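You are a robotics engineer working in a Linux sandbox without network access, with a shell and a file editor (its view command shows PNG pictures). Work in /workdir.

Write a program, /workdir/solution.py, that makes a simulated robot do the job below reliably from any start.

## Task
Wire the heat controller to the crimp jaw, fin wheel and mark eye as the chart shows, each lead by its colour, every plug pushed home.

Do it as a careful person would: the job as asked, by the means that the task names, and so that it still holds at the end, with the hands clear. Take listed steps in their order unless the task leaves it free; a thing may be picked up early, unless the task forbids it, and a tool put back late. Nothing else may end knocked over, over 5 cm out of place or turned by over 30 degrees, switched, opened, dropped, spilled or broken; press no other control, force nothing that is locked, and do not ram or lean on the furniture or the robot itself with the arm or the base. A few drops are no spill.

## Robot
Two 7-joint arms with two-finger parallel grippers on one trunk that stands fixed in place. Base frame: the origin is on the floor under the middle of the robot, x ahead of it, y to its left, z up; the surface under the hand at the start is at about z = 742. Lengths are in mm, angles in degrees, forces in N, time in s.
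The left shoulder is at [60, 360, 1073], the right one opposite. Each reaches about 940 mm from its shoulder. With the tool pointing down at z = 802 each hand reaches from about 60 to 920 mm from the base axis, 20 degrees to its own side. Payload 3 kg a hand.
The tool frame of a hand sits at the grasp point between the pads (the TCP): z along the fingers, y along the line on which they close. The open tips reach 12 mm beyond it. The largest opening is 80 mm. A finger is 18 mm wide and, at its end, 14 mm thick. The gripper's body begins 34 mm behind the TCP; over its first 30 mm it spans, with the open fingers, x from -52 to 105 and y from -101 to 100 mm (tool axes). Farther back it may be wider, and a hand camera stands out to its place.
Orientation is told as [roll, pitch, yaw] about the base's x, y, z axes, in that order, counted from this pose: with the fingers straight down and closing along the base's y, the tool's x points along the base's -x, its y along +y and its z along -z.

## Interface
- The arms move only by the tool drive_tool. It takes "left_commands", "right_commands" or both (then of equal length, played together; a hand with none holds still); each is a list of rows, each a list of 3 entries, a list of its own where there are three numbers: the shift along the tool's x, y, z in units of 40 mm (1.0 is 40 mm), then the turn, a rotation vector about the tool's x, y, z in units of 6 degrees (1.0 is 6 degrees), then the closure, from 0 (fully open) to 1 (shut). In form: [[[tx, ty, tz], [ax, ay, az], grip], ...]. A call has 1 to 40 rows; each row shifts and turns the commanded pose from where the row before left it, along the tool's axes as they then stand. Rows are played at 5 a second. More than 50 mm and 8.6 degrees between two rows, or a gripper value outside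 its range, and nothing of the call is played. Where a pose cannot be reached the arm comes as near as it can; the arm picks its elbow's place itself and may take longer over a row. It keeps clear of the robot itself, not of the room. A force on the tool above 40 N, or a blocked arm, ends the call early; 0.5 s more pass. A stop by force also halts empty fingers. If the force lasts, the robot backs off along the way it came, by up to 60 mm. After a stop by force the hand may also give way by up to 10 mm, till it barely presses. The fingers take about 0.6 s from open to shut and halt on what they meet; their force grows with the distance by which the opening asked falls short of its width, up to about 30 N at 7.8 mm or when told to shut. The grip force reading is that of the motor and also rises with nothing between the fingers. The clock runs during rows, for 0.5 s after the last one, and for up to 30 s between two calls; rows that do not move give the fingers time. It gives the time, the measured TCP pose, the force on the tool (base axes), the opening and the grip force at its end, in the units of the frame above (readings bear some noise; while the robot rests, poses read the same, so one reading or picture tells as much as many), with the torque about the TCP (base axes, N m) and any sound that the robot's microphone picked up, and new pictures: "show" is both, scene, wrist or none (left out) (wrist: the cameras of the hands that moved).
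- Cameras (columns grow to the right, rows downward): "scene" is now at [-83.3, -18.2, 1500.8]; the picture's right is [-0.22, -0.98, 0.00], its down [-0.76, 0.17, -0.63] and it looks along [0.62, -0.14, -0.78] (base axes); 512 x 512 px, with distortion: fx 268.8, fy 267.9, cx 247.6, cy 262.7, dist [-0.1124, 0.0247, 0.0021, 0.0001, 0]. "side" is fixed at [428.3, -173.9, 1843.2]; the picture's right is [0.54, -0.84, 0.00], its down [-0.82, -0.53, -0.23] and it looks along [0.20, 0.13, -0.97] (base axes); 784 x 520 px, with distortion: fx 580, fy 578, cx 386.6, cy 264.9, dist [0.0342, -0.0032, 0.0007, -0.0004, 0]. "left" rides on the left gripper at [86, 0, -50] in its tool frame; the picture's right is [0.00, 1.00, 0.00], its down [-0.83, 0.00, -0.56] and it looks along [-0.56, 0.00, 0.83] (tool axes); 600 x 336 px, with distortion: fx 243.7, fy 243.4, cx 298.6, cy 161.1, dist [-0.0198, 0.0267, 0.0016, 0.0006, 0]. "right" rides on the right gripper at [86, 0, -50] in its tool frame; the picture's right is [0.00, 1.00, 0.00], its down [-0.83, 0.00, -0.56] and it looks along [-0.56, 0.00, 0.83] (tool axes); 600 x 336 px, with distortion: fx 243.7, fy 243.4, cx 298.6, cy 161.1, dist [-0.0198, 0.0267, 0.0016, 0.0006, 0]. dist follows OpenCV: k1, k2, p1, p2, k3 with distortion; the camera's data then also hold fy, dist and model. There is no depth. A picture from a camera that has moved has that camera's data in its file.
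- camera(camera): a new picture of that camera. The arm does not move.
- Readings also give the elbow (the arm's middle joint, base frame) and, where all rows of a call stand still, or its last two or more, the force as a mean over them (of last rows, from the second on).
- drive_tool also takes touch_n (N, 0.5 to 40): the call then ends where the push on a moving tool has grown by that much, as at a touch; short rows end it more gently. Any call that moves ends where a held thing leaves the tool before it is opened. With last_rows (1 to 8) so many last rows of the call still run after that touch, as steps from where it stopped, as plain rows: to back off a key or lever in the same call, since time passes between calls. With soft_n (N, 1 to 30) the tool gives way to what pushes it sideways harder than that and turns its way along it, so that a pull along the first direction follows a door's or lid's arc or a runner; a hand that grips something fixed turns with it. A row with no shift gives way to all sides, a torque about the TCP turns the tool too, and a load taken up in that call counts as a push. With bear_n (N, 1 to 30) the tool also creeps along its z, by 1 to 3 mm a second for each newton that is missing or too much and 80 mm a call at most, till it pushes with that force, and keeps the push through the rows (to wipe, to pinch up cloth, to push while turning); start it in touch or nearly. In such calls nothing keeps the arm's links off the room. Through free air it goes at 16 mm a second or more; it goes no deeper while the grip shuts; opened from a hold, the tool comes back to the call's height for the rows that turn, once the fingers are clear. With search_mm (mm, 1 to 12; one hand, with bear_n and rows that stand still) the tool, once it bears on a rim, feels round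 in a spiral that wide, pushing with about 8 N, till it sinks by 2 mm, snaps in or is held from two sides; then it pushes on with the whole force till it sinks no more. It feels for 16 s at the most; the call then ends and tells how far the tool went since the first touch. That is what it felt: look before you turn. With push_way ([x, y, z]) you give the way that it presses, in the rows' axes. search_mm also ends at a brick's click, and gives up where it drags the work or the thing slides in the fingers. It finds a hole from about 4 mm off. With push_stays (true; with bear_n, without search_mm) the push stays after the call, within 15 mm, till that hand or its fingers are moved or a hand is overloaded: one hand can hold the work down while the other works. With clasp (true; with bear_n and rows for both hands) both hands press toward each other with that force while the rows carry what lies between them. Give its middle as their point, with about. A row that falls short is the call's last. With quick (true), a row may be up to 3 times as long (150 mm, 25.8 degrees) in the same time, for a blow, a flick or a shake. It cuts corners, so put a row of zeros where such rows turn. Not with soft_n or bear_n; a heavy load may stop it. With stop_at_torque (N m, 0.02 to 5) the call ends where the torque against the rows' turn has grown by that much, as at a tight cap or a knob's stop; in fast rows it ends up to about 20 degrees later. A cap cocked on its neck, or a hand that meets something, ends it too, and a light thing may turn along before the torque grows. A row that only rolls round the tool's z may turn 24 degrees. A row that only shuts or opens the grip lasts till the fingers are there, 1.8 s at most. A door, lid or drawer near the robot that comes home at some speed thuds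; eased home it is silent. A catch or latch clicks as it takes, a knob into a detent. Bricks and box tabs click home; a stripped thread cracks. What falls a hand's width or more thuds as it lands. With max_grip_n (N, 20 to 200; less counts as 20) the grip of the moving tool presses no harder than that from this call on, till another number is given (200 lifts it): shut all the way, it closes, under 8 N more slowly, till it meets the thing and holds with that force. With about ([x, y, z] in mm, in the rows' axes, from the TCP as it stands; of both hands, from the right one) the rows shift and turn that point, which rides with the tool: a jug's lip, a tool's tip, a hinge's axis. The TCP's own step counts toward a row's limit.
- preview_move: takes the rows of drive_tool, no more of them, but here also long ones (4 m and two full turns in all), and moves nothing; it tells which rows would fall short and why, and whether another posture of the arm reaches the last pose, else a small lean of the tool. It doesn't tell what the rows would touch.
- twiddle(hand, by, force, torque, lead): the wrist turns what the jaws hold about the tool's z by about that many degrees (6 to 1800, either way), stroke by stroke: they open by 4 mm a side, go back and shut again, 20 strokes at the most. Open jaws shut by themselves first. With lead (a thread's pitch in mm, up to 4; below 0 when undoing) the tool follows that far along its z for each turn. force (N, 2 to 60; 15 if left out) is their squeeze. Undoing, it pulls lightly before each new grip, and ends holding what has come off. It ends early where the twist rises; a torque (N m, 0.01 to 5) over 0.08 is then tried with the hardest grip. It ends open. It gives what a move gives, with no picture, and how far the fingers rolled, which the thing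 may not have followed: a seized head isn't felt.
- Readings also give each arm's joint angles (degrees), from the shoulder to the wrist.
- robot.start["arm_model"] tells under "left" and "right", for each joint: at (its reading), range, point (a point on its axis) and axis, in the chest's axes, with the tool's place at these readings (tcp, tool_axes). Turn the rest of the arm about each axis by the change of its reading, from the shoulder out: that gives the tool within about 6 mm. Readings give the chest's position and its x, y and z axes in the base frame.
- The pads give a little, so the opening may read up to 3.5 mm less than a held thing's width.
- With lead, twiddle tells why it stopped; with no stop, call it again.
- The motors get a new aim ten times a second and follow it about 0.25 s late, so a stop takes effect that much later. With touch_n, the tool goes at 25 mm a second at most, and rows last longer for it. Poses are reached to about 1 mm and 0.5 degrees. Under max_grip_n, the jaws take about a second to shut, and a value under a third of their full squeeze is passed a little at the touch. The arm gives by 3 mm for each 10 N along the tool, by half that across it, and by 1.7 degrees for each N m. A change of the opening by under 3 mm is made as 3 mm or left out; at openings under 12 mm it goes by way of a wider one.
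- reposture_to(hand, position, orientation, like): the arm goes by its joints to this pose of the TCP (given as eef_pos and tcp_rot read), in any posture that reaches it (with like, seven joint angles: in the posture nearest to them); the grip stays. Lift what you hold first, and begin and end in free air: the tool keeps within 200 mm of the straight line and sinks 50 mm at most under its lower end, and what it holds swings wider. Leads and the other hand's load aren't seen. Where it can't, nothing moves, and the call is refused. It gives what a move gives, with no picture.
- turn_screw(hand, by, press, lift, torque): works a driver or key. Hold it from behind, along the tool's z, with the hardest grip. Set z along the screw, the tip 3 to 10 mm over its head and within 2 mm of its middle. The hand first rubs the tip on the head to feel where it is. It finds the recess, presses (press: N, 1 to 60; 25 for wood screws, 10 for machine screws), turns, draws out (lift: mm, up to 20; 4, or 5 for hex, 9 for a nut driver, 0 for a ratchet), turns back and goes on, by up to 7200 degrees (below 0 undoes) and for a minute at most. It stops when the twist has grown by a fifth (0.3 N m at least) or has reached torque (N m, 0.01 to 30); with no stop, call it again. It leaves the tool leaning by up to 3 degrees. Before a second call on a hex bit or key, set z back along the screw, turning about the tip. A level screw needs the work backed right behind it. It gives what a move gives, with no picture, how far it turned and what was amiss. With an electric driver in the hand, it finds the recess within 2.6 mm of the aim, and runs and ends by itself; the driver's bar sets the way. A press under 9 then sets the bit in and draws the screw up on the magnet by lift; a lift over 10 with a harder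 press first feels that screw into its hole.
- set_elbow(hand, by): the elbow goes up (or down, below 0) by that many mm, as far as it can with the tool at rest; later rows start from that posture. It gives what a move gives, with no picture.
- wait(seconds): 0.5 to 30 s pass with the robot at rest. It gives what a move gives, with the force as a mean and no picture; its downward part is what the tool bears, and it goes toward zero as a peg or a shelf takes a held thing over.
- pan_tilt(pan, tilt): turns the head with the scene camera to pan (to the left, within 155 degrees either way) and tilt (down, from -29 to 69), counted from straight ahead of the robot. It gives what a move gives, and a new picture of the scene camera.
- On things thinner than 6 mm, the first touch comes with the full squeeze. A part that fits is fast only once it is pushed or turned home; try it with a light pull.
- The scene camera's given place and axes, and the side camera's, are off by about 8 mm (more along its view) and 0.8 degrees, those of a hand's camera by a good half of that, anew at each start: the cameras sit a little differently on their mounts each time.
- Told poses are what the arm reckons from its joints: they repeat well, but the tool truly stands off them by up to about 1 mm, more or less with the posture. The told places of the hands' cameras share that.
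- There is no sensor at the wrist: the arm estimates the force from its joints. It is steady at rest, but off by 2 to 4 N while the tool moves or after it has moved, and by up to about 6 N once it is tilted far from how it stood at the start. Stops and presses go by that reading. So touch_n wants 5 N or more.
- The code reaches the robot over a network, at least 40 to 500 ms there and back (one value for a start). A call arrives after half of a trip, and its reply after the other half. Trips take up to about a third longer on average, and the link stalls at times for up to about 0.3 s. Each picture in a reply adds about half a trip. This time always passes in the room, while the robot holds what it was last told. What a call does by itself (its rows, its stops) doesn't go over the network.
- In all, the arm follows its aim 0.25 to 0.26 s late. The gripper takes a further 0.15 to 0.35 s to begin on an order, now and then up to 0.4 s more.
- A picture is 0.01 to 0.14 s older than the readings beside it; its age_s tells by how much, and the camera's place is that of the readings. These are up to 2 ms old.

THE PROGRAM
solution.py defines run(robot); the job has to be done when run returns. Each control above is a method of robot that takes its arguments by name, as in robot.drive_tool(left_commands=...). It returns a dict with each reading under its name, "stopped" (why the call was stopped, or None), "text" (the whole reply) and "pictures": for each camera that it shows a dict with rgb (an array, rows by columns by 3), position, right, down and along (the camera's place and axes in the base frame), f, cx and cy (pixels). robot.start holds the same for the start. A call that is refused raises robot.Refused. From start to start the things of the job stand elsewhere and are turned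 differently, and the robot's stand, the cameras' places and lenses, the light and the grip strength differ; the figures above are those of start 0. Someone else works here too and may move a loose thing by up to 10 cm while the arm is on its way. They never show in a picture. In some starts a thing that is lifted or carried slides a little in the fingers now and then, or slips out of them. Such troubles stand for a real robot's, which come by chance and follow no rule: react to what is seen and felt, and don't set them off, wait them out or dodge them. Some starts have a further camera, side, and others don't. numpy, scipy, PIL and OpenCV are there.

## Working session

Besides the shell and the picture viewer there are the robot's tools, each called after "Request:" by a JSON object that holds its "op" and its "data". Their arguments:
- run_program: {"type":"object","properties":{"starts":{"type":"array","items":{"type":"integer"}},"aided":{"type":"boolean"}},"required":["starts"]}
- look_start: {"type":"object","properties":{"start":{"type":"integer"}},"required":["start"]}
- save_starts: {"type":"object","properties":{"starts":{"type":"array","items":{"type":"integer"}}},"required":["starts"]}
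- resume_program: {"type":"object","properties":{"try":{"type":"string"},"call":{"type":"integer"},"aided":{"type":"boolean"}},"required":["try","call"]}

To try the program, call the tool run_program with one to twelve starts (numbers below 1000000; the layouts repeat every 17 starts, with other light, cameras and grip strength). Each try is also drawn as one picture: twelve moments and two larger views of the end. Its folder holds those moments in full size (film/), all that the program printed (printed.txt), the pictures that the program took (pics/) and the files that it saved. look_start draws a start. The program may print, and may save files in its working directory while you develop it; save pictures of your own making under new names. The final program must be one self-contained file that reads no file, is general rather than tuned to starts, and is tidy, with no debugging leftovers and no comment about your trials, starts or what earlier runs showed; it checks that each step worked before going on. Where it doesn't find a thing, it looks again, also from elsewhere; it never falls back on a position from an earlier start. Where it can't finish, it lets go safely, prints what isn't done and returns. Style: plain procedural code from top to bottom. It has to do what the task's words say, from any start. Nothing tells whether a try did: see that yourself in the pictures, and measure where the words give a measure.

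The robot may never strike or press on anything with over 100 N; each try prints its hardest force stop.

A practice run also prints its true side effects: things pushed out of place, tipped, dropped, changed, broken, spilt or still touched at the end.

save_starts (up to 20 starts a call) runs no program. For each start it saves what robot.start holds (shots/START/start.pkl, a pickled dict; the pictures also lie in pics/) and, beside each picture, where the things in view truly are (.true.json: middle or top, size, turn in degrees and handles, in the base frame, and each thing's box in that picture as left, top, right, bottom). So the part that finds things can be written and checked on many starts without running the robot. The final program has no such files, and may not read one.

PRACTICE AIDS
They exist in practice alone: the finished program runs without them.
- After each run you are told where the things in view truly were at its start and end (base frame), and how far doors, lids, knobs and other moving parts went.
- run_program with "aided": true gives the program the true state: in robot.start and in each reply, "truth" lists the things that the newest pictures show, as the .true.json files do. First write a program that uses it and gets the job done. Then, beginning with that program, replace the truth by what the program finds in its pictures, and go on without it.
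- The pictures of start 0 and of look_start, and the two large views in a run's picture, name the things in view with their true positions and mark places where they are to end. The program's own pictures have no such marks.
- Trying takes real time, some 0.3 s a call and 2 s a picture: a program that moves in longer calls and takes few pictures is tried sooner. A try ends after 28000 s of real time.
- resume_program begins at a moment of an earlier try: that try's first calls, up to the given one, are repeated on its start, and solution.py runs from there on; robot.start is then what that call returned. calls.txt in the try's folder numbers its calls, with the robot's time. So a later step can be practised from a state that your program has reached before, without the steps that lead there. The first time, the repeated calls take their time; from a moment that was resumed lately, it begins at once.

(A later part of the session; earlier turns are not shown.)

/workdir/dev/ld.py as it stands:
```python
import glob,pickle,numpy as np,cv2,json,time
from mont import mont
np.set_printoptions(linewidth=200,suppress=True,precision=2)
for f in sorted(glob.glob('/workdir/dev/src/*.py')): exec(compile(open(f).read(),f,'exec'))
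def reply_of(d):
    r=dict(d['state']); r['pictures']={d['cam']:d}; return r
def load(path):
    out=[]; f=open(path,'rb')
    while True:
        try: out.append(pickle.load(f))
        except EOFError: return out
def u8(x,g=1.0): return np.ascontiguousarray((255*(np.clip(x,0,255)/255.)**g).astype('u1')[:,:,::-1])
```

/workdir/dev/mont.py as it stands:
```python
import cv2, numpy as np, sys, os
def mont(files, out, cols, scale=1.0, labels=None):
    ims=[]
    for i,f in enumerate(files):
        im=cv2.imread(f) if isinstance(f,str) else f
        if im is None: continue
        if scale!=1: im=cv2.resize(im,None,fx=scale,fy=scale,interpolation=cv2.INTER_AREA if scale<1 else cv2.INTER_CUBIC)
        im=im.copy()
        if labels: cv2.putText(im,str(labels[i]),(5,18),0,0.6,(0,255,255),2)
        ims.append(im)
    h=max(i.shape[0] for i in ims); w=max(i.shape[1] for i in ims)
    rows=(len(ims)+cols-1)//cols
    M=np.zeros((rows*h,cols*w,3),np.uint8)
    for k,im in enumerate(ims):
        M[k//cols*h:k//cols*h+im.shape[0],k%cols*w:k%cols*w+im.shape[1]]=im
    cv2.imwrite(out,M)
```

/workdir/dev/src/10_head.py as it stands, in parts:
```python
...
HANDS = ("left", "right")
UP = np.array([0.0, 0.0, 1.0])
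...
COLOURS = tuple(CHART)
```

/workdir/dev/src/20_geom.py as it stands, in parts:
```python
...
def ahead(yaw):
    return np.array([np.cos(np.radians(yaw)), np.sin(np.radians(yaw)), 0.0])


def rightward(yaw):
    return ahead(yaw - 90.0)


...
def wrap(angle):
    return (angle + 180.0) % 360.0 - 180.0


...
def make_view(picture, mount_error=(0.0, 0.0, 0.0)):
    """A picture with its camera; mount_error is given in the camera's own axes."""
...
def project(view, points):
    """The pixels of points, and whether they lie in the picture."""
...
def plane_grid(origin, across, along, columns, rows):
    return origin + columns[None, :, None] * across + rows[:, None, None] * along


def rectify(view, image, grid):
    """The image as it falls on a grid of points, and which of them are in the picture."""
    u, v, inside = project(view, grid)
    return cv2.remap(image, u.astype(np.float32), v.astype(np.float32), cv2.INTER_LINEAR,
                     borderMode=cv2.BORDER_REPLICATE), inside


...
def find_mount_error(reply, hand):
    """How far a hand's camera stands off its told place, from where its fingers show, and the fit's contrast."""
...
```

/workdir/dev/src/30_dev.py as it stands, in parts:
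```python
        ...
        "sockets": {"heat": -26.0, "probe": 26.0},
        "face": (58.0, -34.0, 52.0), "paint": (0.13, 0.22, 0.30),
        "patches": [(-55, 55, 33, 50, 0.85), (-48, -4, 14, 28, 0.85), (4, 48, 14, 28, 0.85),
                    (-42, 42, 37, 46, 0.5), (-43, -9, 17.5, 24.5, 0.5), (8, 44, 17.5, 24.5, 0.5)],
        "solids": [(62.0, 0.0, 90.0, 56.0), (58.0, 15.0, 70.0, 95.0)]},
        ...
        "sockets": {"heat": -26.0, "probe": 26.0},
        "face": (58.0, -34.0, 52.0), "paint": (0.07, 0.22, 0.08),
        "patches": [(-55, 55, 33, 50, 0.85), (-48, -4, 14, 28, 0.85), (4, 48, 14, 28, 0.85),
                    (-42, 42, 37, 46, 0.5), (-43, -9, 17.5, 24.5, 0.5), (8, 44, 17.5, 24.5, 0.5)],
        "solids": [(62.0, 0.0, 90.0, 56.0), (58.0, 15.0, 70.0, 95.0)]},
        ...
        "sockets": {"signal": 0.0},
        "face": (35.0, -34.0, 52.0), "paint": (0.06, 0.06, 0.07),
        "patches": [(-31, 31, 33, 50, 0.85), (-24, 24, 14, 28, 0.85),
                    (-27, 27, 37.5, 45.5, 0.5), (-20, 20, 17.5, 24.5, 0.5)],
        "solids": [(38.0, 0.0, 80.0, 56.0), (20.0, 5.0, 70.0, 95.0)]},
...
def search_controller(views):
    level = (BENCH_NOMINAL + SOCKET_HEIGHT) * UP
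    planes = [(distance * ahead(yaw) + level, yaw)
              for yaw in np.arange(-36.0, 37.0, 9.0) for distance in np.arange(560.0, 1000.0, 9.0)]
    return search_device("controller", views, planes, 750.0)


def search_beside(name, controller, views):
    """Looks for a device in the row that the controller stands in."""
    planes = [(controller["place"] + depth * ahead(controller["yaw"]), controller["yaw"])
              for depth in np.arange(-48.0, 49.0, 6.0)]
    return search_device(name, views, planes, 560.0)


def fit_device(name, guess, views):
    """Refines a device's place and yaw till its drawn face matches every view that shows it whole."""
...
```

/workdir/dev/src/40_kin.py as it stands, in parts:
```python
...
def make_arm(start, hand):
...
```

View /workdir/dev/m1.png

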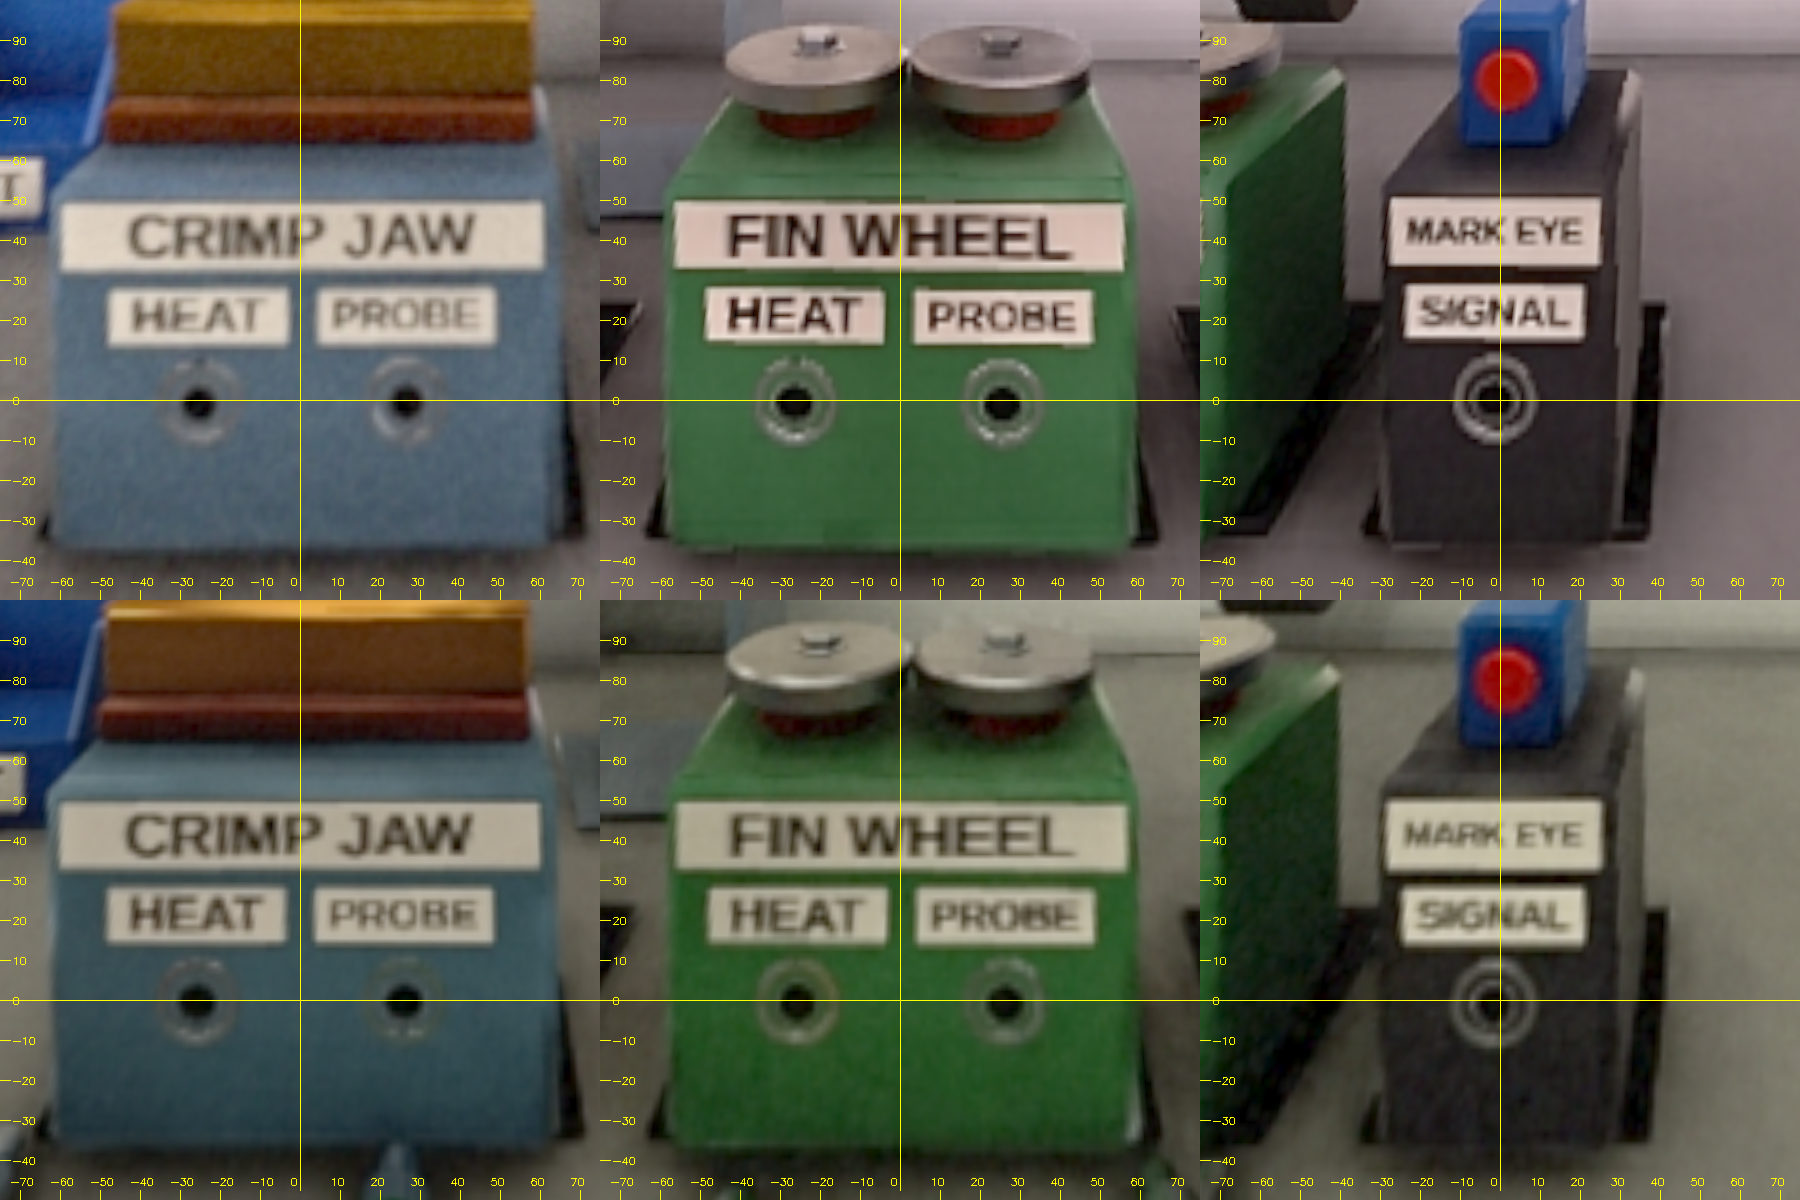

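```bash
cd /workdir/dev; python - <<'E'
import re
s=open('src/30_dev.py').read()
s=s.replace('''"face": (58.0, -34.0, 52.0), "paint": (0.13, 0.22, 0.30),
        "patches": [(-55, 55, 33, 50, 0.85), (-48, -4, 14, 28, 0.85), (4, 48, 14, 28, 0.85),
                    (-42, 42, 37, 46, 0.5), (-43, -9, 17.5, 24.5, 0.5), (8, 44, 17.5, 24.5, 0.5)],''','''"face": (62.0, -33.0, 53.0), "paint": (0.14, 0.24, 0.32),
        "patches": [(-60, 60, 33, 50, 0.85), (-48.5, -3.5, 14, 28, 0.85), (3.5, 48.5, 14, 28, 0.85),
                    (-43, 43, 36.5, 46.5, 0.5), (-42.5, -9.5, 17, 25, 0.5), (8, 44, 17.5, 24.5, 0.5)],''')
s=s.replace('''"face": (58.0, -34.0, 52.0), "paint": (0.07, 0.22, 0.08),
        "patches": [(-55, 55, 33, 50, 0.85), (-48, -4, 14, 28, 0.85), (4, 48, 14, 28, 0.85),
                    (-42, 42, 37, 46, 0.5), (-43, -9, 17.5, 24.5, 0.5), (8, 44, 17.5, 24.5, 0.5)],''','''"face": (58.0, -33.0, 53.0), "paint": (0.07, 0.22, 0.08),
        "patches": [(-56.5, 56.5, 33, 50, 0.85), (-48.5, -3.5, 14, 28, 0.85), (3.5, 48.5, 14, 28, 0.85),
                    (-43, 43, 36.5, 46.5, 0.5), (-42.5, -9.5, 17, 25, 0.5), (8, 44, 17.5, 24.5, 0.5)],''')
s=s.replace('''"face": (35.0, -34.0, 52.0), "paint": (0.06, 0.06, 0.07),
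        "patches": [(-31, 31, 33, 50, 0.85), (-24, 24, 14, 28, 0.85),
                    (-27, 27, 37.5, 45.5, 0.5), (-20, 20, 17.5, 24.5, 0.5)],''','''"face": (29.0, -33.0, 53.0), "paint": (0.06, 0.06, 0.07),
        "patches": [(-26.5, 26.5, 33, 50, 0.85), (-22.5, 22.5, 14, 28, 0.85),
                    (-22, 22, 38.5, 44.5, 0.5), (-19, 19, 17.5, 24.5, 0.5)],''')
open('src/30_dev.py','w').write(s)
E
cat > v3.py <<'E'
from ld import *
out={}
for s in (10,12,16,17,22,30,45):
    L=load(f'../runs/006_start{s}/log.pk')
    mount={d['cam']:d['mount'] for d in L if d['tag']=='near'}
    V=[make_view(d,mount[d['cam']]) for d in L if d['tag']=='survey']
    N=[make_view(d,mount[d['cam']]) for d in L if d['tag']=='near']
    t=time.time()
    c=search_controller(V); c=fit_device('controller',c,V); c0=c; c=fit_device('controller',c,N)
    tr=[t for t in L[0]['truth'] if 'plug' in t['name']]
    print(s,'bench',np.min([t['foot_top_z'][0] for t in tr]),np.median([t['centre'][2] for t in tr])-7,c0['place'],c['place'],round(c['yaw'],2),round(c['score'],2))
    out[s]={'controller':c}
    for name in ('crimp jaw','fin wheel','mark eye'):
        g=search_beside(name,c,N); f=fit_device(name,g,N); out[s][name]=f
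        print('   ',name,round(g['score'],2),round(f['score'],2),round(f['yaw']-c['yaw'],1), (f['place']-c['place'])@np.array([ahead(c['yaw']),rightward(c['yaw']),UP]).T)
    print(time.time()-t)
pickle.dump(out,open('dev006.pkl','wb'))
E
python v3.py
```

```text
10 bench 737.0 737.0 [794.22 -34.93 782.52] [794.34 -35.51 782.47] -0.9 0.97
    crimp jaw 0.87 0.94 0.2 [   0.15 -268.49   -0.24]
    fin wheel 0.89 0.89 0.4 [  2.61 233.77  -1.09]
    mark eye 0.86 0.91 2.6 [  4.32 363.93  -2.9 ]
4.445724725723267
12 bench 748.0 749.0 [769.59  24.39 790.76] [766.5   24.43 792.08] -0.31 0.97
    crimp jaw 0.89 0.95 0.6 [  -4.79 -271.57    2.47]
    fin wheel 0.87 0.88 -0.5 [ -3.62 236.83   1.73]
    mark eye 0.86 0.92 1.7 [ -4.89 366.55   1.62]
4.325692653656006
16 bench 747.0 748.0 [772.99  89.   792.1 ] [772.81  89.66 791.8 ] 12.43 0.96
    crimp jaw 0.87 0.93 -0.7 [   2.19 -269.01    1.55]
    fin wheel 0.88 0.96 -0.2 [ -0.3  235.04  -0.81]
    mark eye 0.91 0.95 1.6 [  0.83 365.38  -1.76]
4.145242214202881
17 bench 740.0 742.0 [ 737.93 -150.69  787.35] [ 738.93 -151.07  786.8 ] -3.85 0.96
    crimp jaw 0.89 0.93 -0.1 [   1.3  -269.83    0.68]
    fin wheel 0.88 0.95 -0.1 [ -1.89 234.85  -0.05]
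    mark eye 0.89 0.96 1.4 [ -0.71 364.83  -1.15]
4.061209440231323
22 bench 730.0 731.0 [ 738.13 -241.14  775.97] [ 736.12 -239.13  777.02] -15.51 0.95
    crimp jaw 0.91 0.95 1.0 [  -5.4  -268.83   -1.32]
    fin wheel 0.87 0.81 -0.2 [  7.09 235.11  -0.95]
    mark eye 0.95 0.81 2.8 [  7.68 365.24  -2.26]
3.936537981033325
30 bench 748.0 748.0 [ 745.59 -281.87  795.63] [ 745.63 -281.94  794.15] -10.89 0.96
    crimp jaw 0.93 0.94 -0.2 [   0.67 -269.43    0.75]
    fin wheel 0.94 0.96 0.3 [  0.72 234.63  -0.45]
    mark eye 0.96 0.95 1.7 [  2.21 364.52  -0.66]
3.8117611408233643
45 bench 734.0 734.0 [ 737.18 -204.38  775.53] [ 737.52 -205.38  777.19] -13.68 0.98
    crimp jaw 0.89 0.92 -0.1 [  -1.32 -270.41    1.93]
    fin wheel 0.87 0.95 -0.3 [ -3.07 235.77   0.98]
    mark eye 0.93 0.95 0.4 [ -3.14 365.91   0.2 ]
4.0696494579315186
```

```bash
cd /workdir/dev; cat > v4.py <<'E'
from ld import *
import os
rows=[]
def logs():
    for f in sorted(glob.glob('../runs/004_*/log.pkl')): yield f,pickle.load(open(f,'rb'))
    for f in sorted(glob.glob('../runs/006_*/log.pk')): yield f,load(f)
for f,L in logs():
    for cam in HANDS:
        ds=[d for d in L if d['cam']==cam]
        m=find_mount_error(reply_of(ds[0]),cam)[0]
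        acc={c:[] for c in COLOURS}; W=[]
        for d in ds:
            v=make_view(d,m); tr=[t for t in d['truth'] if 'plug' in t['name']]
            if not tr: continue
            z=np.median([t['centre'][2] for t in tr])
            g=plane_grid(np.array([560,0,z-7.]),ahead(0),ahead(90),np.arange(-100,100,5.),np.arange(-500,400,5.))
            im,ins=rectify(v,v['rgb'],g)
            if ins.sum()<100: continue
            w=np.median(im[ins],0); W.append(w)
            for t in tr:
                p=np.array(t['centre'])-5*ahead(t['yaw']+90)
                u,vv,i=project(v,p)
                if i and 5<u<595 and 5<vv<230: acc[t['name'].split()[0]].append(v['rgb'][int(vv)-0:int(vv)+2,int(u):int(u)+2].mean((0,1))/w*w.mean())
        o=f[8:-7]+cam[0]+' W'+str(np.mean(W,0).round())
        for c in COLOURS:
            if acc[c]:
                x=np.median(acc[c],0); h=cv2.cvtColor(x[None,None].astype('f4'),cv2.COLOR_RGB2HSV)[0,0]
                o+=f' {c[0]}:{wrap(h[0]):4.0f},{h[1]:.2f},{h[2]/np.mean(W):.1f}'
        print(o)
E
python v4.py
```

```text
004_start1/l W[101.  98.  91.] g: 132,0.77,1.5 r:   2,0.85,2.1 y:  46,0.92,2.4 b:-134,0.82,2.0 o:  21,0.93,2.2
004_start1/r W[87. 87. 76.] g: 137,0.87,1.3 r:   4,0.99,1.2 y:  47,0.96,2.4 b:-131,0.88,1.4 o:  21,0.97,2.1
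004_start11/l W[77. 70. 65.] g: 126,0.84,0.9 r:  -1,0.91,1.6 b:-136,0.87,1.7 o:  16,0.90,1.6
004_start11/r W[64. 63. 58.] g: 132,0.79,1.3 r:   3,0.91,2.3 y:  44,0.92,2.4 b:-133,0.86,1.8 o:  20,0.94,2.5
004_start13/l W[94. 96. 81.] g: 124,0.84,1.2 r:  -5,0.91,2.0 b:-138,0.94,1.6
004_start13/r W[86. 88. 81.] g: 126,0.83,1.2 r:  -3,0.91,1.7 y:  43,0.91,2.6 b:-138,0.90,1.8 o:  18,0.90,2.4
004_start14/l W[70. 63. 51.] g: 124,0.88,1.1 r:   1,0.95,1.6 y:  40,0.95,1.4 b:-133,0.95,1.5 o:  14,0.94,1.8
004_start14/r W[71. 63. 58.] g: 126,0.86,1.0 y:  43,0.92,2.2 b:-134,0.89,1.7 o:  20,0.97,2.0
004_start2/l W[56. 66. 68.] g: 126,0.94,1.4 r:  -3,0.97,2.4 b:-137,0.99,2.0 o:  15,0.99,2.5
004_start2/r W[68. 71. 62.] g: 123,0.92,1.2 r:  -5,0.90,2.3 y:  38,0.99,3.0 b:-137,0.96,2.1 o:  14,0.96,2.8
004_start3/l W[62. 62. 57.] g: 122,0.94,0.4 r:  -1,0.93,1.5 b:-130,0.97,0.8 o:   8,1.00,0.9
004_start3/r W[75. 80. 69.] g: 130,0.79,1.0 r:   3,0.98,1.3 y:  42,0.93,2.5 b:-133,0.86,1.7 o:  19,0.94,2.2
004_start4/l W[95. 91. 78.] g: 132,0.73,1.2 r:   1,0.88,1.4 b:-135,0.84,1.6 o:  21,0.89,1.9
004_start4/r W[78. 72. 68.] g: 123,0.85,0.7 r:  -5,0.89,1.2 y:  43,0.87,2.4 b:-137,0.90,1.5 o:  17,0.86,2.3
004_start5/l W[70. 65. 58.] g: 131,0.81,1.1 r:   4,0.98,1.4 b:-132,0.91,1.8 o:  21,0.99,2.0
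004_start5/r W[69. 61. 57.] g: 125,0.84,1.0 r:  -0,0.90,1.5 y:  41,0.98,2.5 b:-135,0.89,1.7 o:  17,0.96,2.3
004_start6/l W[96. 86. 75.] g: 135,0.79,1.3 r:   6,0.93,1.9 b:-132,0.85,1.5 o:  21,0.98,1.3
004_start6/r W[77. 73. 62.] g: 135,0.85,1.2 r:   6,0.99,2.0 b:-131,0.89,1.8 o:  24,0.97,2.3
004_start7/l W[60. 62. 57.] g: 131,0.86,0.9 r:   6,0.95,1.8 b:-130,0.92,1.3 o:  18,0.96,1.5
004_start7/r W[68. 63. 52.] g: 125,0.95,0.7 r:   3,0.96,1.8 y:  41,0.98,2.6 b:-132,0.90,1.8 o:  19,0.98,2.5
004_start8/l W[66. 68. 72.] g: 130,0.74,1.4 r:  -1,0.80,2.2 y:  42,0.89,2.0 b:-136,0.91,1.6 o:  16,0.91,1.8
004_start8/r W[80. 89. 87.] g: 133,0.82,1.0 y:  43,0.88,2.3 b:-134,0.82,1.8 o:  21,0.90,2.2
004_start9/l W[92. 84. 75.] g: 131,0.79,1.3 r:   3,0.79,1.7 b:-135,0.87,1.7 o:  22,0.83,2.4
004_start9/r W[76. 70. 67.] g: 129,0.85,0.9 r:   3,0.95,1.3 y:  46,0.89,2.7 b:-135,0.85,1.6 o:  22,0.89,2.7
006_start10l W[93. 84. 74.] g: 124,0.69,1.5 r:  -3,0.87,2.0 y:  42,0.89,1.9 b:-138,0.91,1.5 o:  18,0.84,2.2
006_start10r W[111. 102.  82.] g: 128,0.78,1.2 r:   3,0.93,1.2 y:  45,0.92,2.1 b:-136,0.89,1.6 o:  21,0.94,2.2
006_start12l W[77. 67. 62.] g: 125,0.92,1.3 r:   1,0.96,2.3 y:  44,0.99,2.4 b:-138,0.90,2.1 o:  19,0.97,2.6
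006_start12r W[85. 70. 70.] g: 125,0.79,1.4 r:  -1,0.87,2.0 y:  44,0.99,2.7 b:-136,0.92,1.9 o:  19,0.96,2.7
006_start16l W[86. 89. 92.] g: 135,0.78,1.3 r:   4,0.88,2.0 y:  43,0.93,1.9 b:-134,0.88,1.6 o:  21,0.94,2.2
006_start16r W[77. 81. 78.] g: 133,0.78,1.0 r:   4,0.85,1.7 y:  44,0.86,2.3 b:-134,0.83,1.5 o:  21,0.89,2.2
006_start17l W[68. 63. 51.] g: 127,0.87,1.1 r:  -0,0.93,1.7 y:  41,0.98,1.7 b:-135,0.93,1.8 o:  18,0.95,2.5
006_start17r W[68. 65. 52.] g: 127,0.94,0.9 r:   2,0.99,1.4 y:  43,0.97,2.2 b:-134,0.91,1.9 o:  19,0.99,2.4
006_start22l W[77. 76. 73.] g: 130,0.85,1.4 r:   0,0.87,2.0 y:  41,0.98,2.0 b:-136,0.90,2.2 o:  20,0.87,2.5
006_start22r W[72. 69. 65.] g: 124,0.95,0.6 r:   1,0.81,0.8 y:  45,0.99,2.8 b:-136,0.95,1.6 o:  22,0.94,2.9
006_start30l W[79. 82. 80.] g: 132,0.88,1.2 r:   2,0.94,1.7 y:  43,0.94,2.5 b:-135,0.92,1.9 o:  20,0.96,2.5
006_start30r W[77. 73. 66.] g: 130,0.84,1.2 r:   1,0.92,1.8 y:  45,0.98,2.1 b:-136,0.93,1.6 o:  20,0.97,2.2
006_start45l W[85. 81. 76.] g: 126,0.78,1.5 r:  -6,0.89,2.2 b:-138,0.89,2.1 o:  17,0.85,2.9
006_start45r W[72. 78. 74.] g: 127,0.88,1.1 r:  -4,0.96,1.8 y:  42,0.97,2.9 b:-136,0.90,2.1 o:  17,0.93,2.8
```

```bash
cd /workdir/dev; cat > k2.py <<'E'
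from ld import *
st=pickle.load(open('../shots/0/start.pkl','rb'))
for h in HANDS: print(h,st['arm_model'][h]['range'])
arm=make_arm(st,'right'); print(arm['points'].round(), arm['ways'].round(2),arm['place'].round())
for s in (30,17,16):
    print(open(f'../runs/006_start{s}/printed.txt').read()[-2600:])
E
python k2.py | cut -c1-260
```

```text
left [[-164.0, 164.0], [-99.0, 99.0], [-164.0, 164.0], [6.0, 174.0], [-164.0, 164.0], [-33.0, 179.0], [-209.0, 119.0]]
right [[-164.0, 164.0], [-99.0, 99.0], [-164.0, 164.0], [6.0, 174.0], [-164.0, 164.0], [-33.0, 179.0], [-209.0, 119.0]]
[[  60. -360. 1073.]
 [  60. -360. 1073.]
 [-137. -366. 1320.]
 [ -72. -368. 1372.]
 [ 320. -368. 1351.]
 [ 320. -368. 1351.]
 [ 408. -368. 1244.]] [[ 0.    0.    1.  ]
 [-0.03  1.    0.  ]
 [-0.62 -0.02  0.78]
 [ 0.    1.    0.03]
 [ 0.97  0.01 -0.26]
 [-0.01  1.   -0.  ]
 [-0.   -0.   -1.  ]] [ 408. -368. 1144.]
{'place': array([ 745.58893925, -281.86673523,  795.63175309]), 'yaw': -10.886437455736095, 'score': 0.9358066320419312}
ik [[-44.  27.  79. 130. -92.  34. -89.]] [2.9675191e-09]
rep 26.3 [563.2, 38.1, 996.0] [-43.  24.  77. 130. -91.  32. -89.] el [ 223.  402. 1353.] None []
ik [[-158.   15.  116.  143. -141.  -12.  -70.]] [0.00012598]
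rep 31.6 [447.5, -561.6, 995.5] [-158.   15.  115.  144. -137.  -12.  -75.] el [  44. -447. 1387.] None []
over 33.0 [563.2, 38.2, 995.9] [-43.  24.  77. 130. -90.  32. -89.] el [ 223.  402. 1353.] None []
over 33.0 [447.9, -560.6, 995.5] [-158.   15.  116.  144. -137.  -12.  -75.] el [  44. -446. 1388.] None []
over 34.8 [563.3, 38.3, 995.9] [-43.  24.  77. 130. -90.  32. -89.] el [ 223.  402. 1353.] None ['right hand out of reach, approached as far as the arm can: row 2 (row 2: joint 1, 5 at its end (1 is at the shoulder); short by 11.0 mm and 1.0 degrees)']
over 34.8 [458.0, -506.3, 994.0] [-164.   15.  136.  143. -164.  -10.  -35.] el [  54. -421. 1394.] None ['right hand out of reach, approached as far as the arm can: row 2 (row 2: joint 1, 5 at its end (1 is at the shoulder); short by 11.0 mm and 1.0 degrees)'
over 37.4 [528.9, -139.0, 995.5] [ -8.  38.  67. 111. -90.  53. -85.] el [ 290.  314. 1300.] None []
over 37.4 [447.7, -560.7, 995.6] [-151.   17.  115.  139. -165.  -12.  -42.] el [  47. -452. 1386.] None []

{'place': array([ 737.93055474, -150.68600582,  787.35140094]), 'yaw': -3.979271395435978, 'score': 0.9595746994018555}
ik [[-81.  26. 105. 146. -97.  32. -83.]] [2.42903001e-08]
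rep 27.1 [518.5, 146.0, 986.9] [-80.  28. 104. 146. -97.  34. -84.] el [ 161.  473. 1362.] None []
ik [[-136.   46.  104.  159. -102.   22. -122.]] [3.48742091e-07]
rep 32.5 [475.8, -463.5, 987.3] [-136.   47.  104.  159. -101.   22. -123.] el [ -40. -568. 1304.] None []
over 34.0 [518.3, 145.4, 987.3] [-80.  28. 104. 146. -97.  34. -84.] el [ 161.  473. 1362.] None []
over 34.0 [476.0, -463.5, 987.2] [-136.   47.  104.  159. -101.   22. -123.] el [ -40. -568. 1304.] None []
over 37.0 [518.3, 145.8, 987.3] [-80.  28. 104. 146. -97.  34. -84.] el [ 161.  473. 1362.] None []
over 37.0 [491.5, -232.9, 987.2] [-104.   34.  117.  156.  -98.   37.  -85.] el [  96. -520. 1356.] None []
over 39.9 [505.6, -34.3, 987.1] [-28.  24.  75. 128. -86.  44. -77.] el [ 228.  357. 1353.] None []
over 39.9 [475.1, -463.6, 987.6] [-136.   47.  104.  159. -101.   23. -123.] el [ -42. -569. 1303.] None []

{'place': array([772.99262517,  89.00301293, 792.10438137]), 'yaw': 12.43481391973605, 'score': 0.9313502311706543}
ik [[-116.   46.  118.  162. -100.   44.  -89.]] [1.40674898e-08]
rep 27.0 [478.1, 311.0, 992.3] [-115.   47.  117.  162. -100.   46.  -89.] el [  41.  577. 1316.] None []
ik [[ -83.   33.   84.  137.  -96.   17. -115.]] [2.83896646e-08]
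rep 30.6 [609.8, -284.5, 992.4] [ -83.   30.   83.  137.  -95.   15. -114.] el [ 162. -517. 1341.] None []
over 31.9 [478.1, 311.1, 992.2] [-115.   47.  117.  162. -100.   46.  -89.] el [  41.  577. 1316.] None []
over 31.9 [609.7, -285.0, 992.1] [ -83.   30.   83.  137.  -95.   15. -114.] el [ 162. -517. 1341.] None []
over 34.6 [478.0, 310.8, 992.3] [-115.   47.  117.  162. -100.   46.  -89.] el [  41.  577. 1316.] None []
over 34.6 [559.6, -59.9, 992.2] [-50.  27.  82. 132. -94.  32. -90.] el [ 221. -426. 1349.] None []
over 37.3 [516.6, 134.9, 992.4] [-77.  22. 108. 144. -85.  44. -73.] el [ 156.  432. 1377.] None []
over 37.3 [609.8, -285.0, 992.1] [ -83.   30.   83.  137.  -95.   15. -114.] el [ 162. -516. 1341.] None []
```

```bash
cd /workdir/dev; cat > l1.py <<'E'
from ld import *
R=pickle.load(open('rough.pkl','rb')); print(type(R), list(R.items())[0] if isinstance(R,dict) else R[0])
for s in range(17):
    T={}
    for f in glob.glob(f'../shots/{s}/pics/*.true.json'):
        j=json.load(open(f)); j=j if isinstance(j,list) else j.get('things',j)
        for t in j:
            if 'plug' in t['name']: T[(t['name'][0],tuple(t['centre']))]=t
    print(s,' '.join(f"{k[0]}({k[1][0]:.0f},{k[1][1]:.0f},{wrap(t['yaw']+90):.0f})" for k,t in sorted(T.items())))
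E
python l1.py | cut -c1-400
```

```text
<class 'dict'> (1, {'controller': {'place': array([778.  , -72.06, 779.23]), 'yaw': -7.005904534667931, 'score': 0.9209507703781128}, 'crimp jaw': {'place': array([809.3 , 196.67, 776.09]), 'yaw': -6.405337486190178, 'score': 0.8252580761909485}, 'fin wheel': {'place': array([ 749.68, -305.66,  779.65]), 'yaw': -7.376810574061283, 'score': 0.8717244267463684}, 'mark eye': {'score': 0.9681091308593
0 b(646,-201,-13) b(667,-151,-8) g(687,-47,-19) g(725,96,-5) o(569,-240,-14) o(598,-347,-13) r(710,219,30) r(738,198,-11) y(682,-351,12) y(683,-449,3)
1 b(741,58,2) b(744,-22,2) g(607,-70,-27) g(642,85,-4) o(689,-251,9) o(712,-218,-27) r(693,244,-3) r(741,391,11) y(584,-237,-13) y(626,-336,-6)
2 b(643,-54,25) b(693,-171,3) g(728,16,-1) g(729,96,-1) o(642,-248,10) o(646,-208,2) r(632,242,46) r(677,160,23) y(609,-568,-2) y(653,-461,2)
3 b(695,-242,-20) b(716,-265,0) g(736,-146,-6) g(791,-54,-21) o(666,-443,-1) o(671,-310,24) r(720,112,-50) r(842,162,-35) y(598,-505,-34) y(616,-619,-18)
4 b(625,-113,0) b(682,-164,9) g(700,-65,-23) g(730,84,-11) o(601,-267,13) o(612,-213,6) r(665,146,-57) r(750,174,-54) y(554,-462,-46) y(587,-358,-56)
5 b(546,-175,-80) b(692,-115,-36) g(723,-70,-1) g(758,12,-4) o(578,-272,20) o(605,-347,20) r(778,71,-51) r(857,140,-61) y(534,-419,-4) y(565,-317,-13)
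6 b(672,-119,-16) b(722,1,14) g(612,-12,-37) g(658,52,-35) o(617,-287,20) o(644,-363,20) r(566,153,10) r(582,74,10) y(486,-491,7) y(490,-373,17)
7 b(672,-225,32) b(681,-126,23) g(754,-109,-19) g(756,10,12) o(637,-350,12) o(637,-285,-15) r(717,210,31) r(780,173,36) y(528,-547,-55) y(661,-506,-39)
8 b(698,71,25) b(716,114,5) g(737,182,-23) g(738,292,-14) o(671,-40,20) o(769,-124,13) r(675,483,19) r(684,407,54) y(749,-32,38) y(752,-210,-21)
9 b(631,-94,-26) b(710,-2,-12) g(638,-46,-20) g(709,44,-12) o(561,-138,43) o(587,-223,43) r(708,171,-33) r(766,255,-38) y(523,-533,30) y(556,-448,12)
10 b(738,-86,-16) b(759,-9,-16) g(667,134,40) g(682,70,55) o(691,-153,34) o(732,-250,37) r(714,213,-53) r(756,327,-64) y(703,-362,43) y(774,-475,17)
11 b(634,-177,-47) b(692,-122,-46) g(560,-173,-4) g(589,-68,13) o(502,-282,-31) o(538,-211,-25) r(622,-16,0) r(623,49,-15) y(564,-523,24) y(567,-437,20)
12 b(684,131,0) b(724,33,-1) g(544,90,-18) g(587,92,-29) o(684,-118,-30) o(702,-74,-36) r(611,288,-29) r(720,401,-39) y(614,-346,-27) y(668,-205,-3)
13 b(644,-311,-15) b(657,-260,-19) g(634,-128,-21) g(660,-164,9) o(622,-453,-14) o(629,-431,-21) r(711,107,25) r(751,17,3) y(536,-623,0) y(569,-478,13)
14 b(687,141,37) b(742,80,38) g(661,362,15) g(667,287,10) o(726,-83,-23) o(766,-11,-28) r(682,459,-19) r(709,429,11) y(745,-136,23) y(807,-240,30)
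15 b(624,-91,0) b(643,-20,-3) g(623,212,63) g(729,105,51) o(585,-135,-25) o(586,-209,-20) r(797,329,-23) r(807,412,-17) y(578,-257,42) y(638,-342,27)
16 b(653,62,-17) b(671,78,-18) g(678,258,50) g(712,198,24) o(609,-47,34) o(663,-132,24) r(555,382,48) r(669,358,50) y(664,-324,0) y(690,-181,24)
```

```bash
cd /workdir/dev
cat > v5.py <<'E'
from ld import *
L=pickle.load(open('../runs/003_start0/log.pkl','rb'))
print([(i,d['tag'],d['state'][d['cam']+'_eef_pos'],d['state'][d['cam']+'_opening']) for i,d in enumerate(L)])
mont([u8(d['rgb'],0.8) for d in L[-9:]],'m1.png',3,labels=[d['tag'] for d in L[-9:]])
E
python v5.py; cat e2.py | tail -30
```

```text
    G=c-6.5*a+9*up
    rep(robot,h,G+150*up,R,[24,50,-5,95,-120,14,-42])
    r=robot.camera(camera=h); print([k for k in r])
    move(robot,h,G+40*up,R,g=0.6)
    for i in range(2): rel(robot,h,[0,0,0],tag='still')
    snap(robot,h,'hover')
    move(robot,h,G+8*up,R)
    rel(robot,h,[0,0,0],still=2,tag='still')
    rel(robot,h,-14*up,7,tag='touch',touch_n=6)
    rel(robot,h,[0,0,0],still=2,tag='still')
    move(robot,h,G,R)
    rel(robot,h,[0,0,0],still=2,tag='still')
    snap(robot,h,'around')
    S['grip'][h]=1; rel(robot,h,[0,0,0],tag='shut')
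    snap(robot,h,'shut')
    rel(robot,h,36*up,3,2,tag='lift')
    d=snap(robot,h,'lifted'); print([t for t in d['truth'] if t['name']=='blue plug'])
    n=Rz(-4.23)@[1,0,0]; sk=np.array([737,-151.5,786.2])+Rz(-4.23)@[0,-45,0]; R=flipped(-4.23,45)
    T=sk-34.5*n+9*up
    move(robot,h,T-40*n,R); rel(robot,h,[0,0,0],still=2,tag='still'); snap(robot,h,'gap40')
    move(robot,h,T-10*n,R); rel(robot,h,[0,0,0],still=2,tag='still'); d=snap(robot,h,'gap10'); print([t for t in d['truth'] if t['name']=='blue plug'])
    for i in range(14):
        r=rel(robot,h,2*n,1,2,tag='step')
        if abs(r[h+'_contact_force'][0])>27: break
    d=snap(robot,h,'in'); print([t for t in d['truth'] if t['name']=='blue plug']); snap(robot,'side','in'); print(r['right_joint angles'])
    for i in range(5):
        r=rel(robot,h,-1*n,1,2,tag='back')
    S['grip'][h]=0.65; rel(robot,h,[0,0,0],tag='open')
    rel(robot,h,40*up-20*n,3,2,tag='away')
    d=snap(robot,h,'after'); print([t for t in d['truth'] if t['name']=='blue plug'])Traceback (most recent call last):
  File "/workdir/dev/v5.py", line 3, in <module>
    print([(i,d['tag'],d['state'][d['cam']+'_eef_pos'],d['state'][d['cam']+'_opening']) for i,d in enumerate(L)])
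                       ~~~~~~~~~~^^^^^^^^^^^^^^^^^^^^^
KeyError: 'side_eef_pos'
```

View /workdir/dev/m1.png

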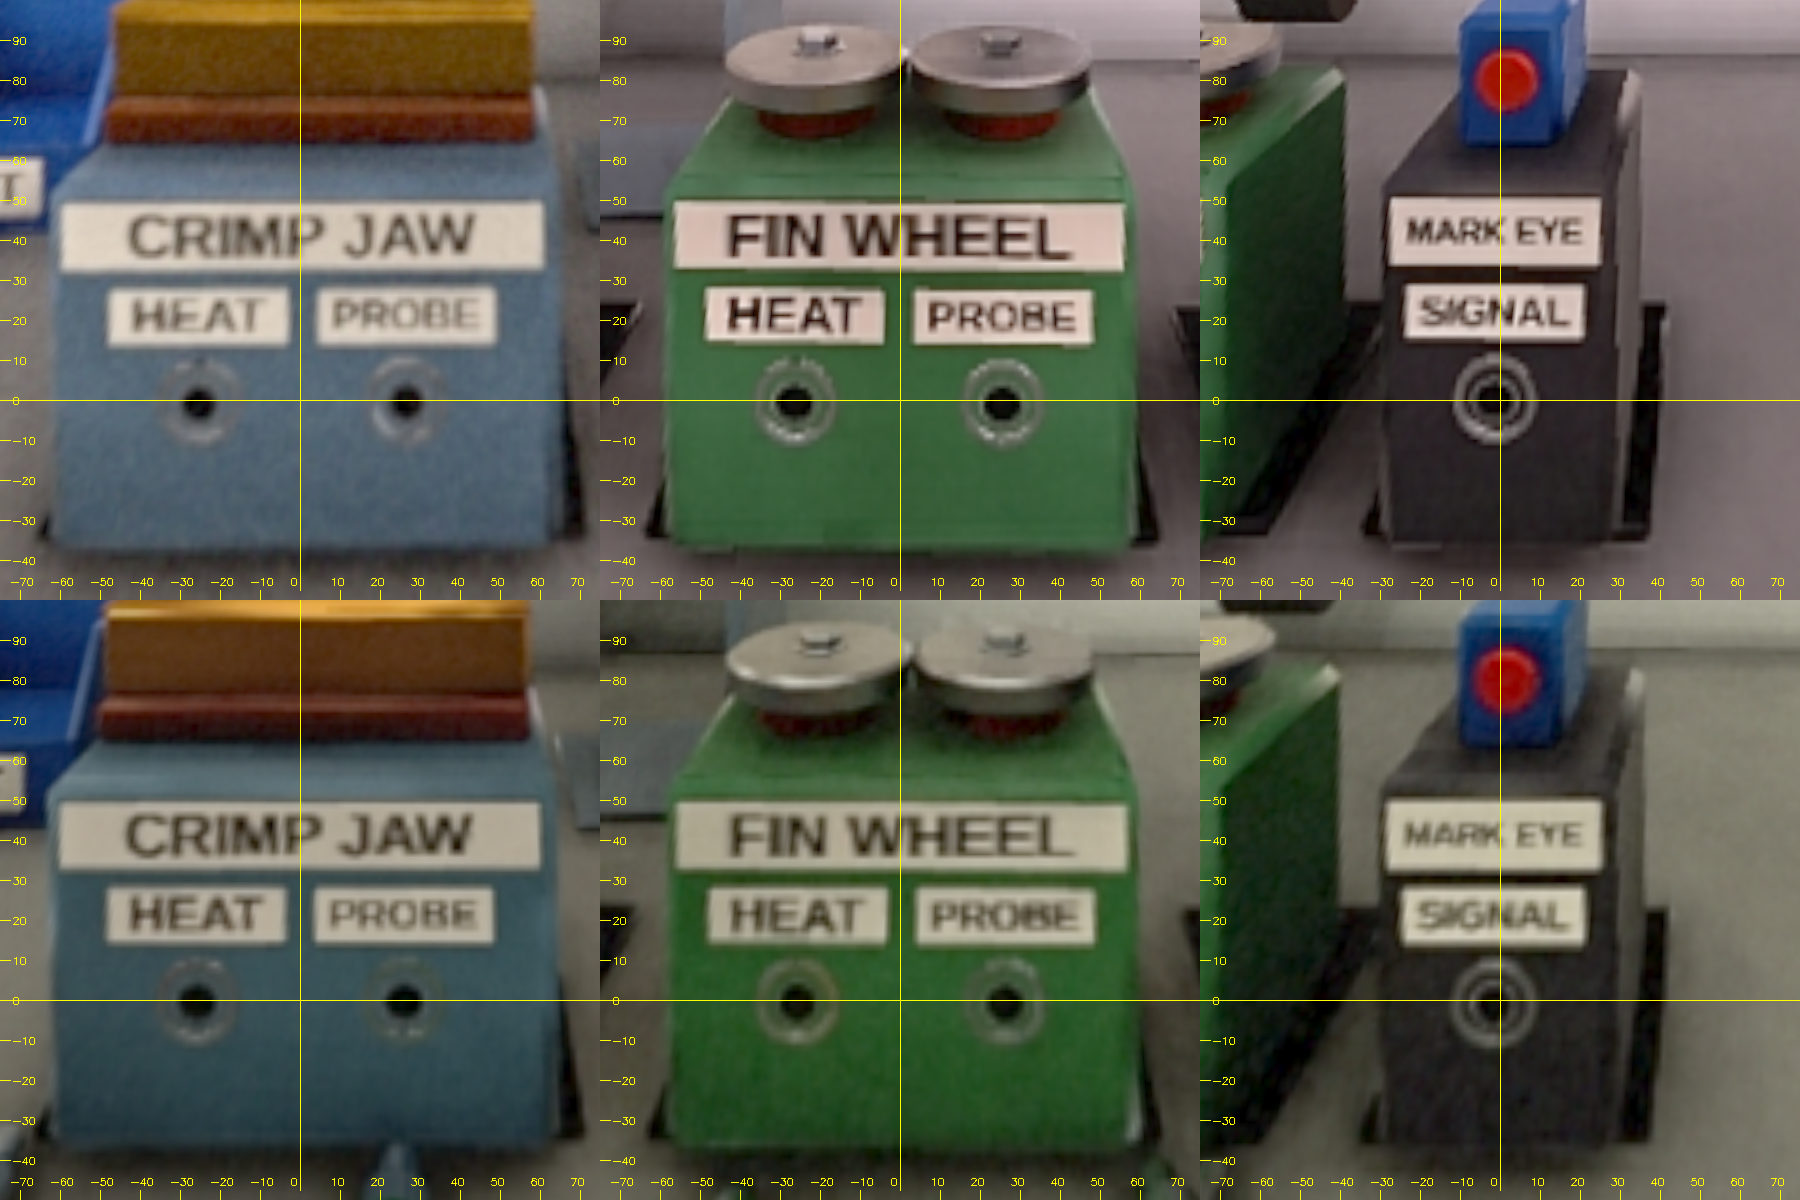

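```bash
cd /workdir/dev; cat > v5.py <<'E'
from ld import *
L=pickle.load(open('../runs/003_start0/log.pkl','rb'))
L=[d for d in L if d['tag'] in('hover','shut','lifted','gap40','gap10','after')]
mont([u8(d['rgb'],0.8) for d in L],'m1.png',3,labels=[d['tag'] for d in L])
E
python v5.py
```

```text
(no output)
```

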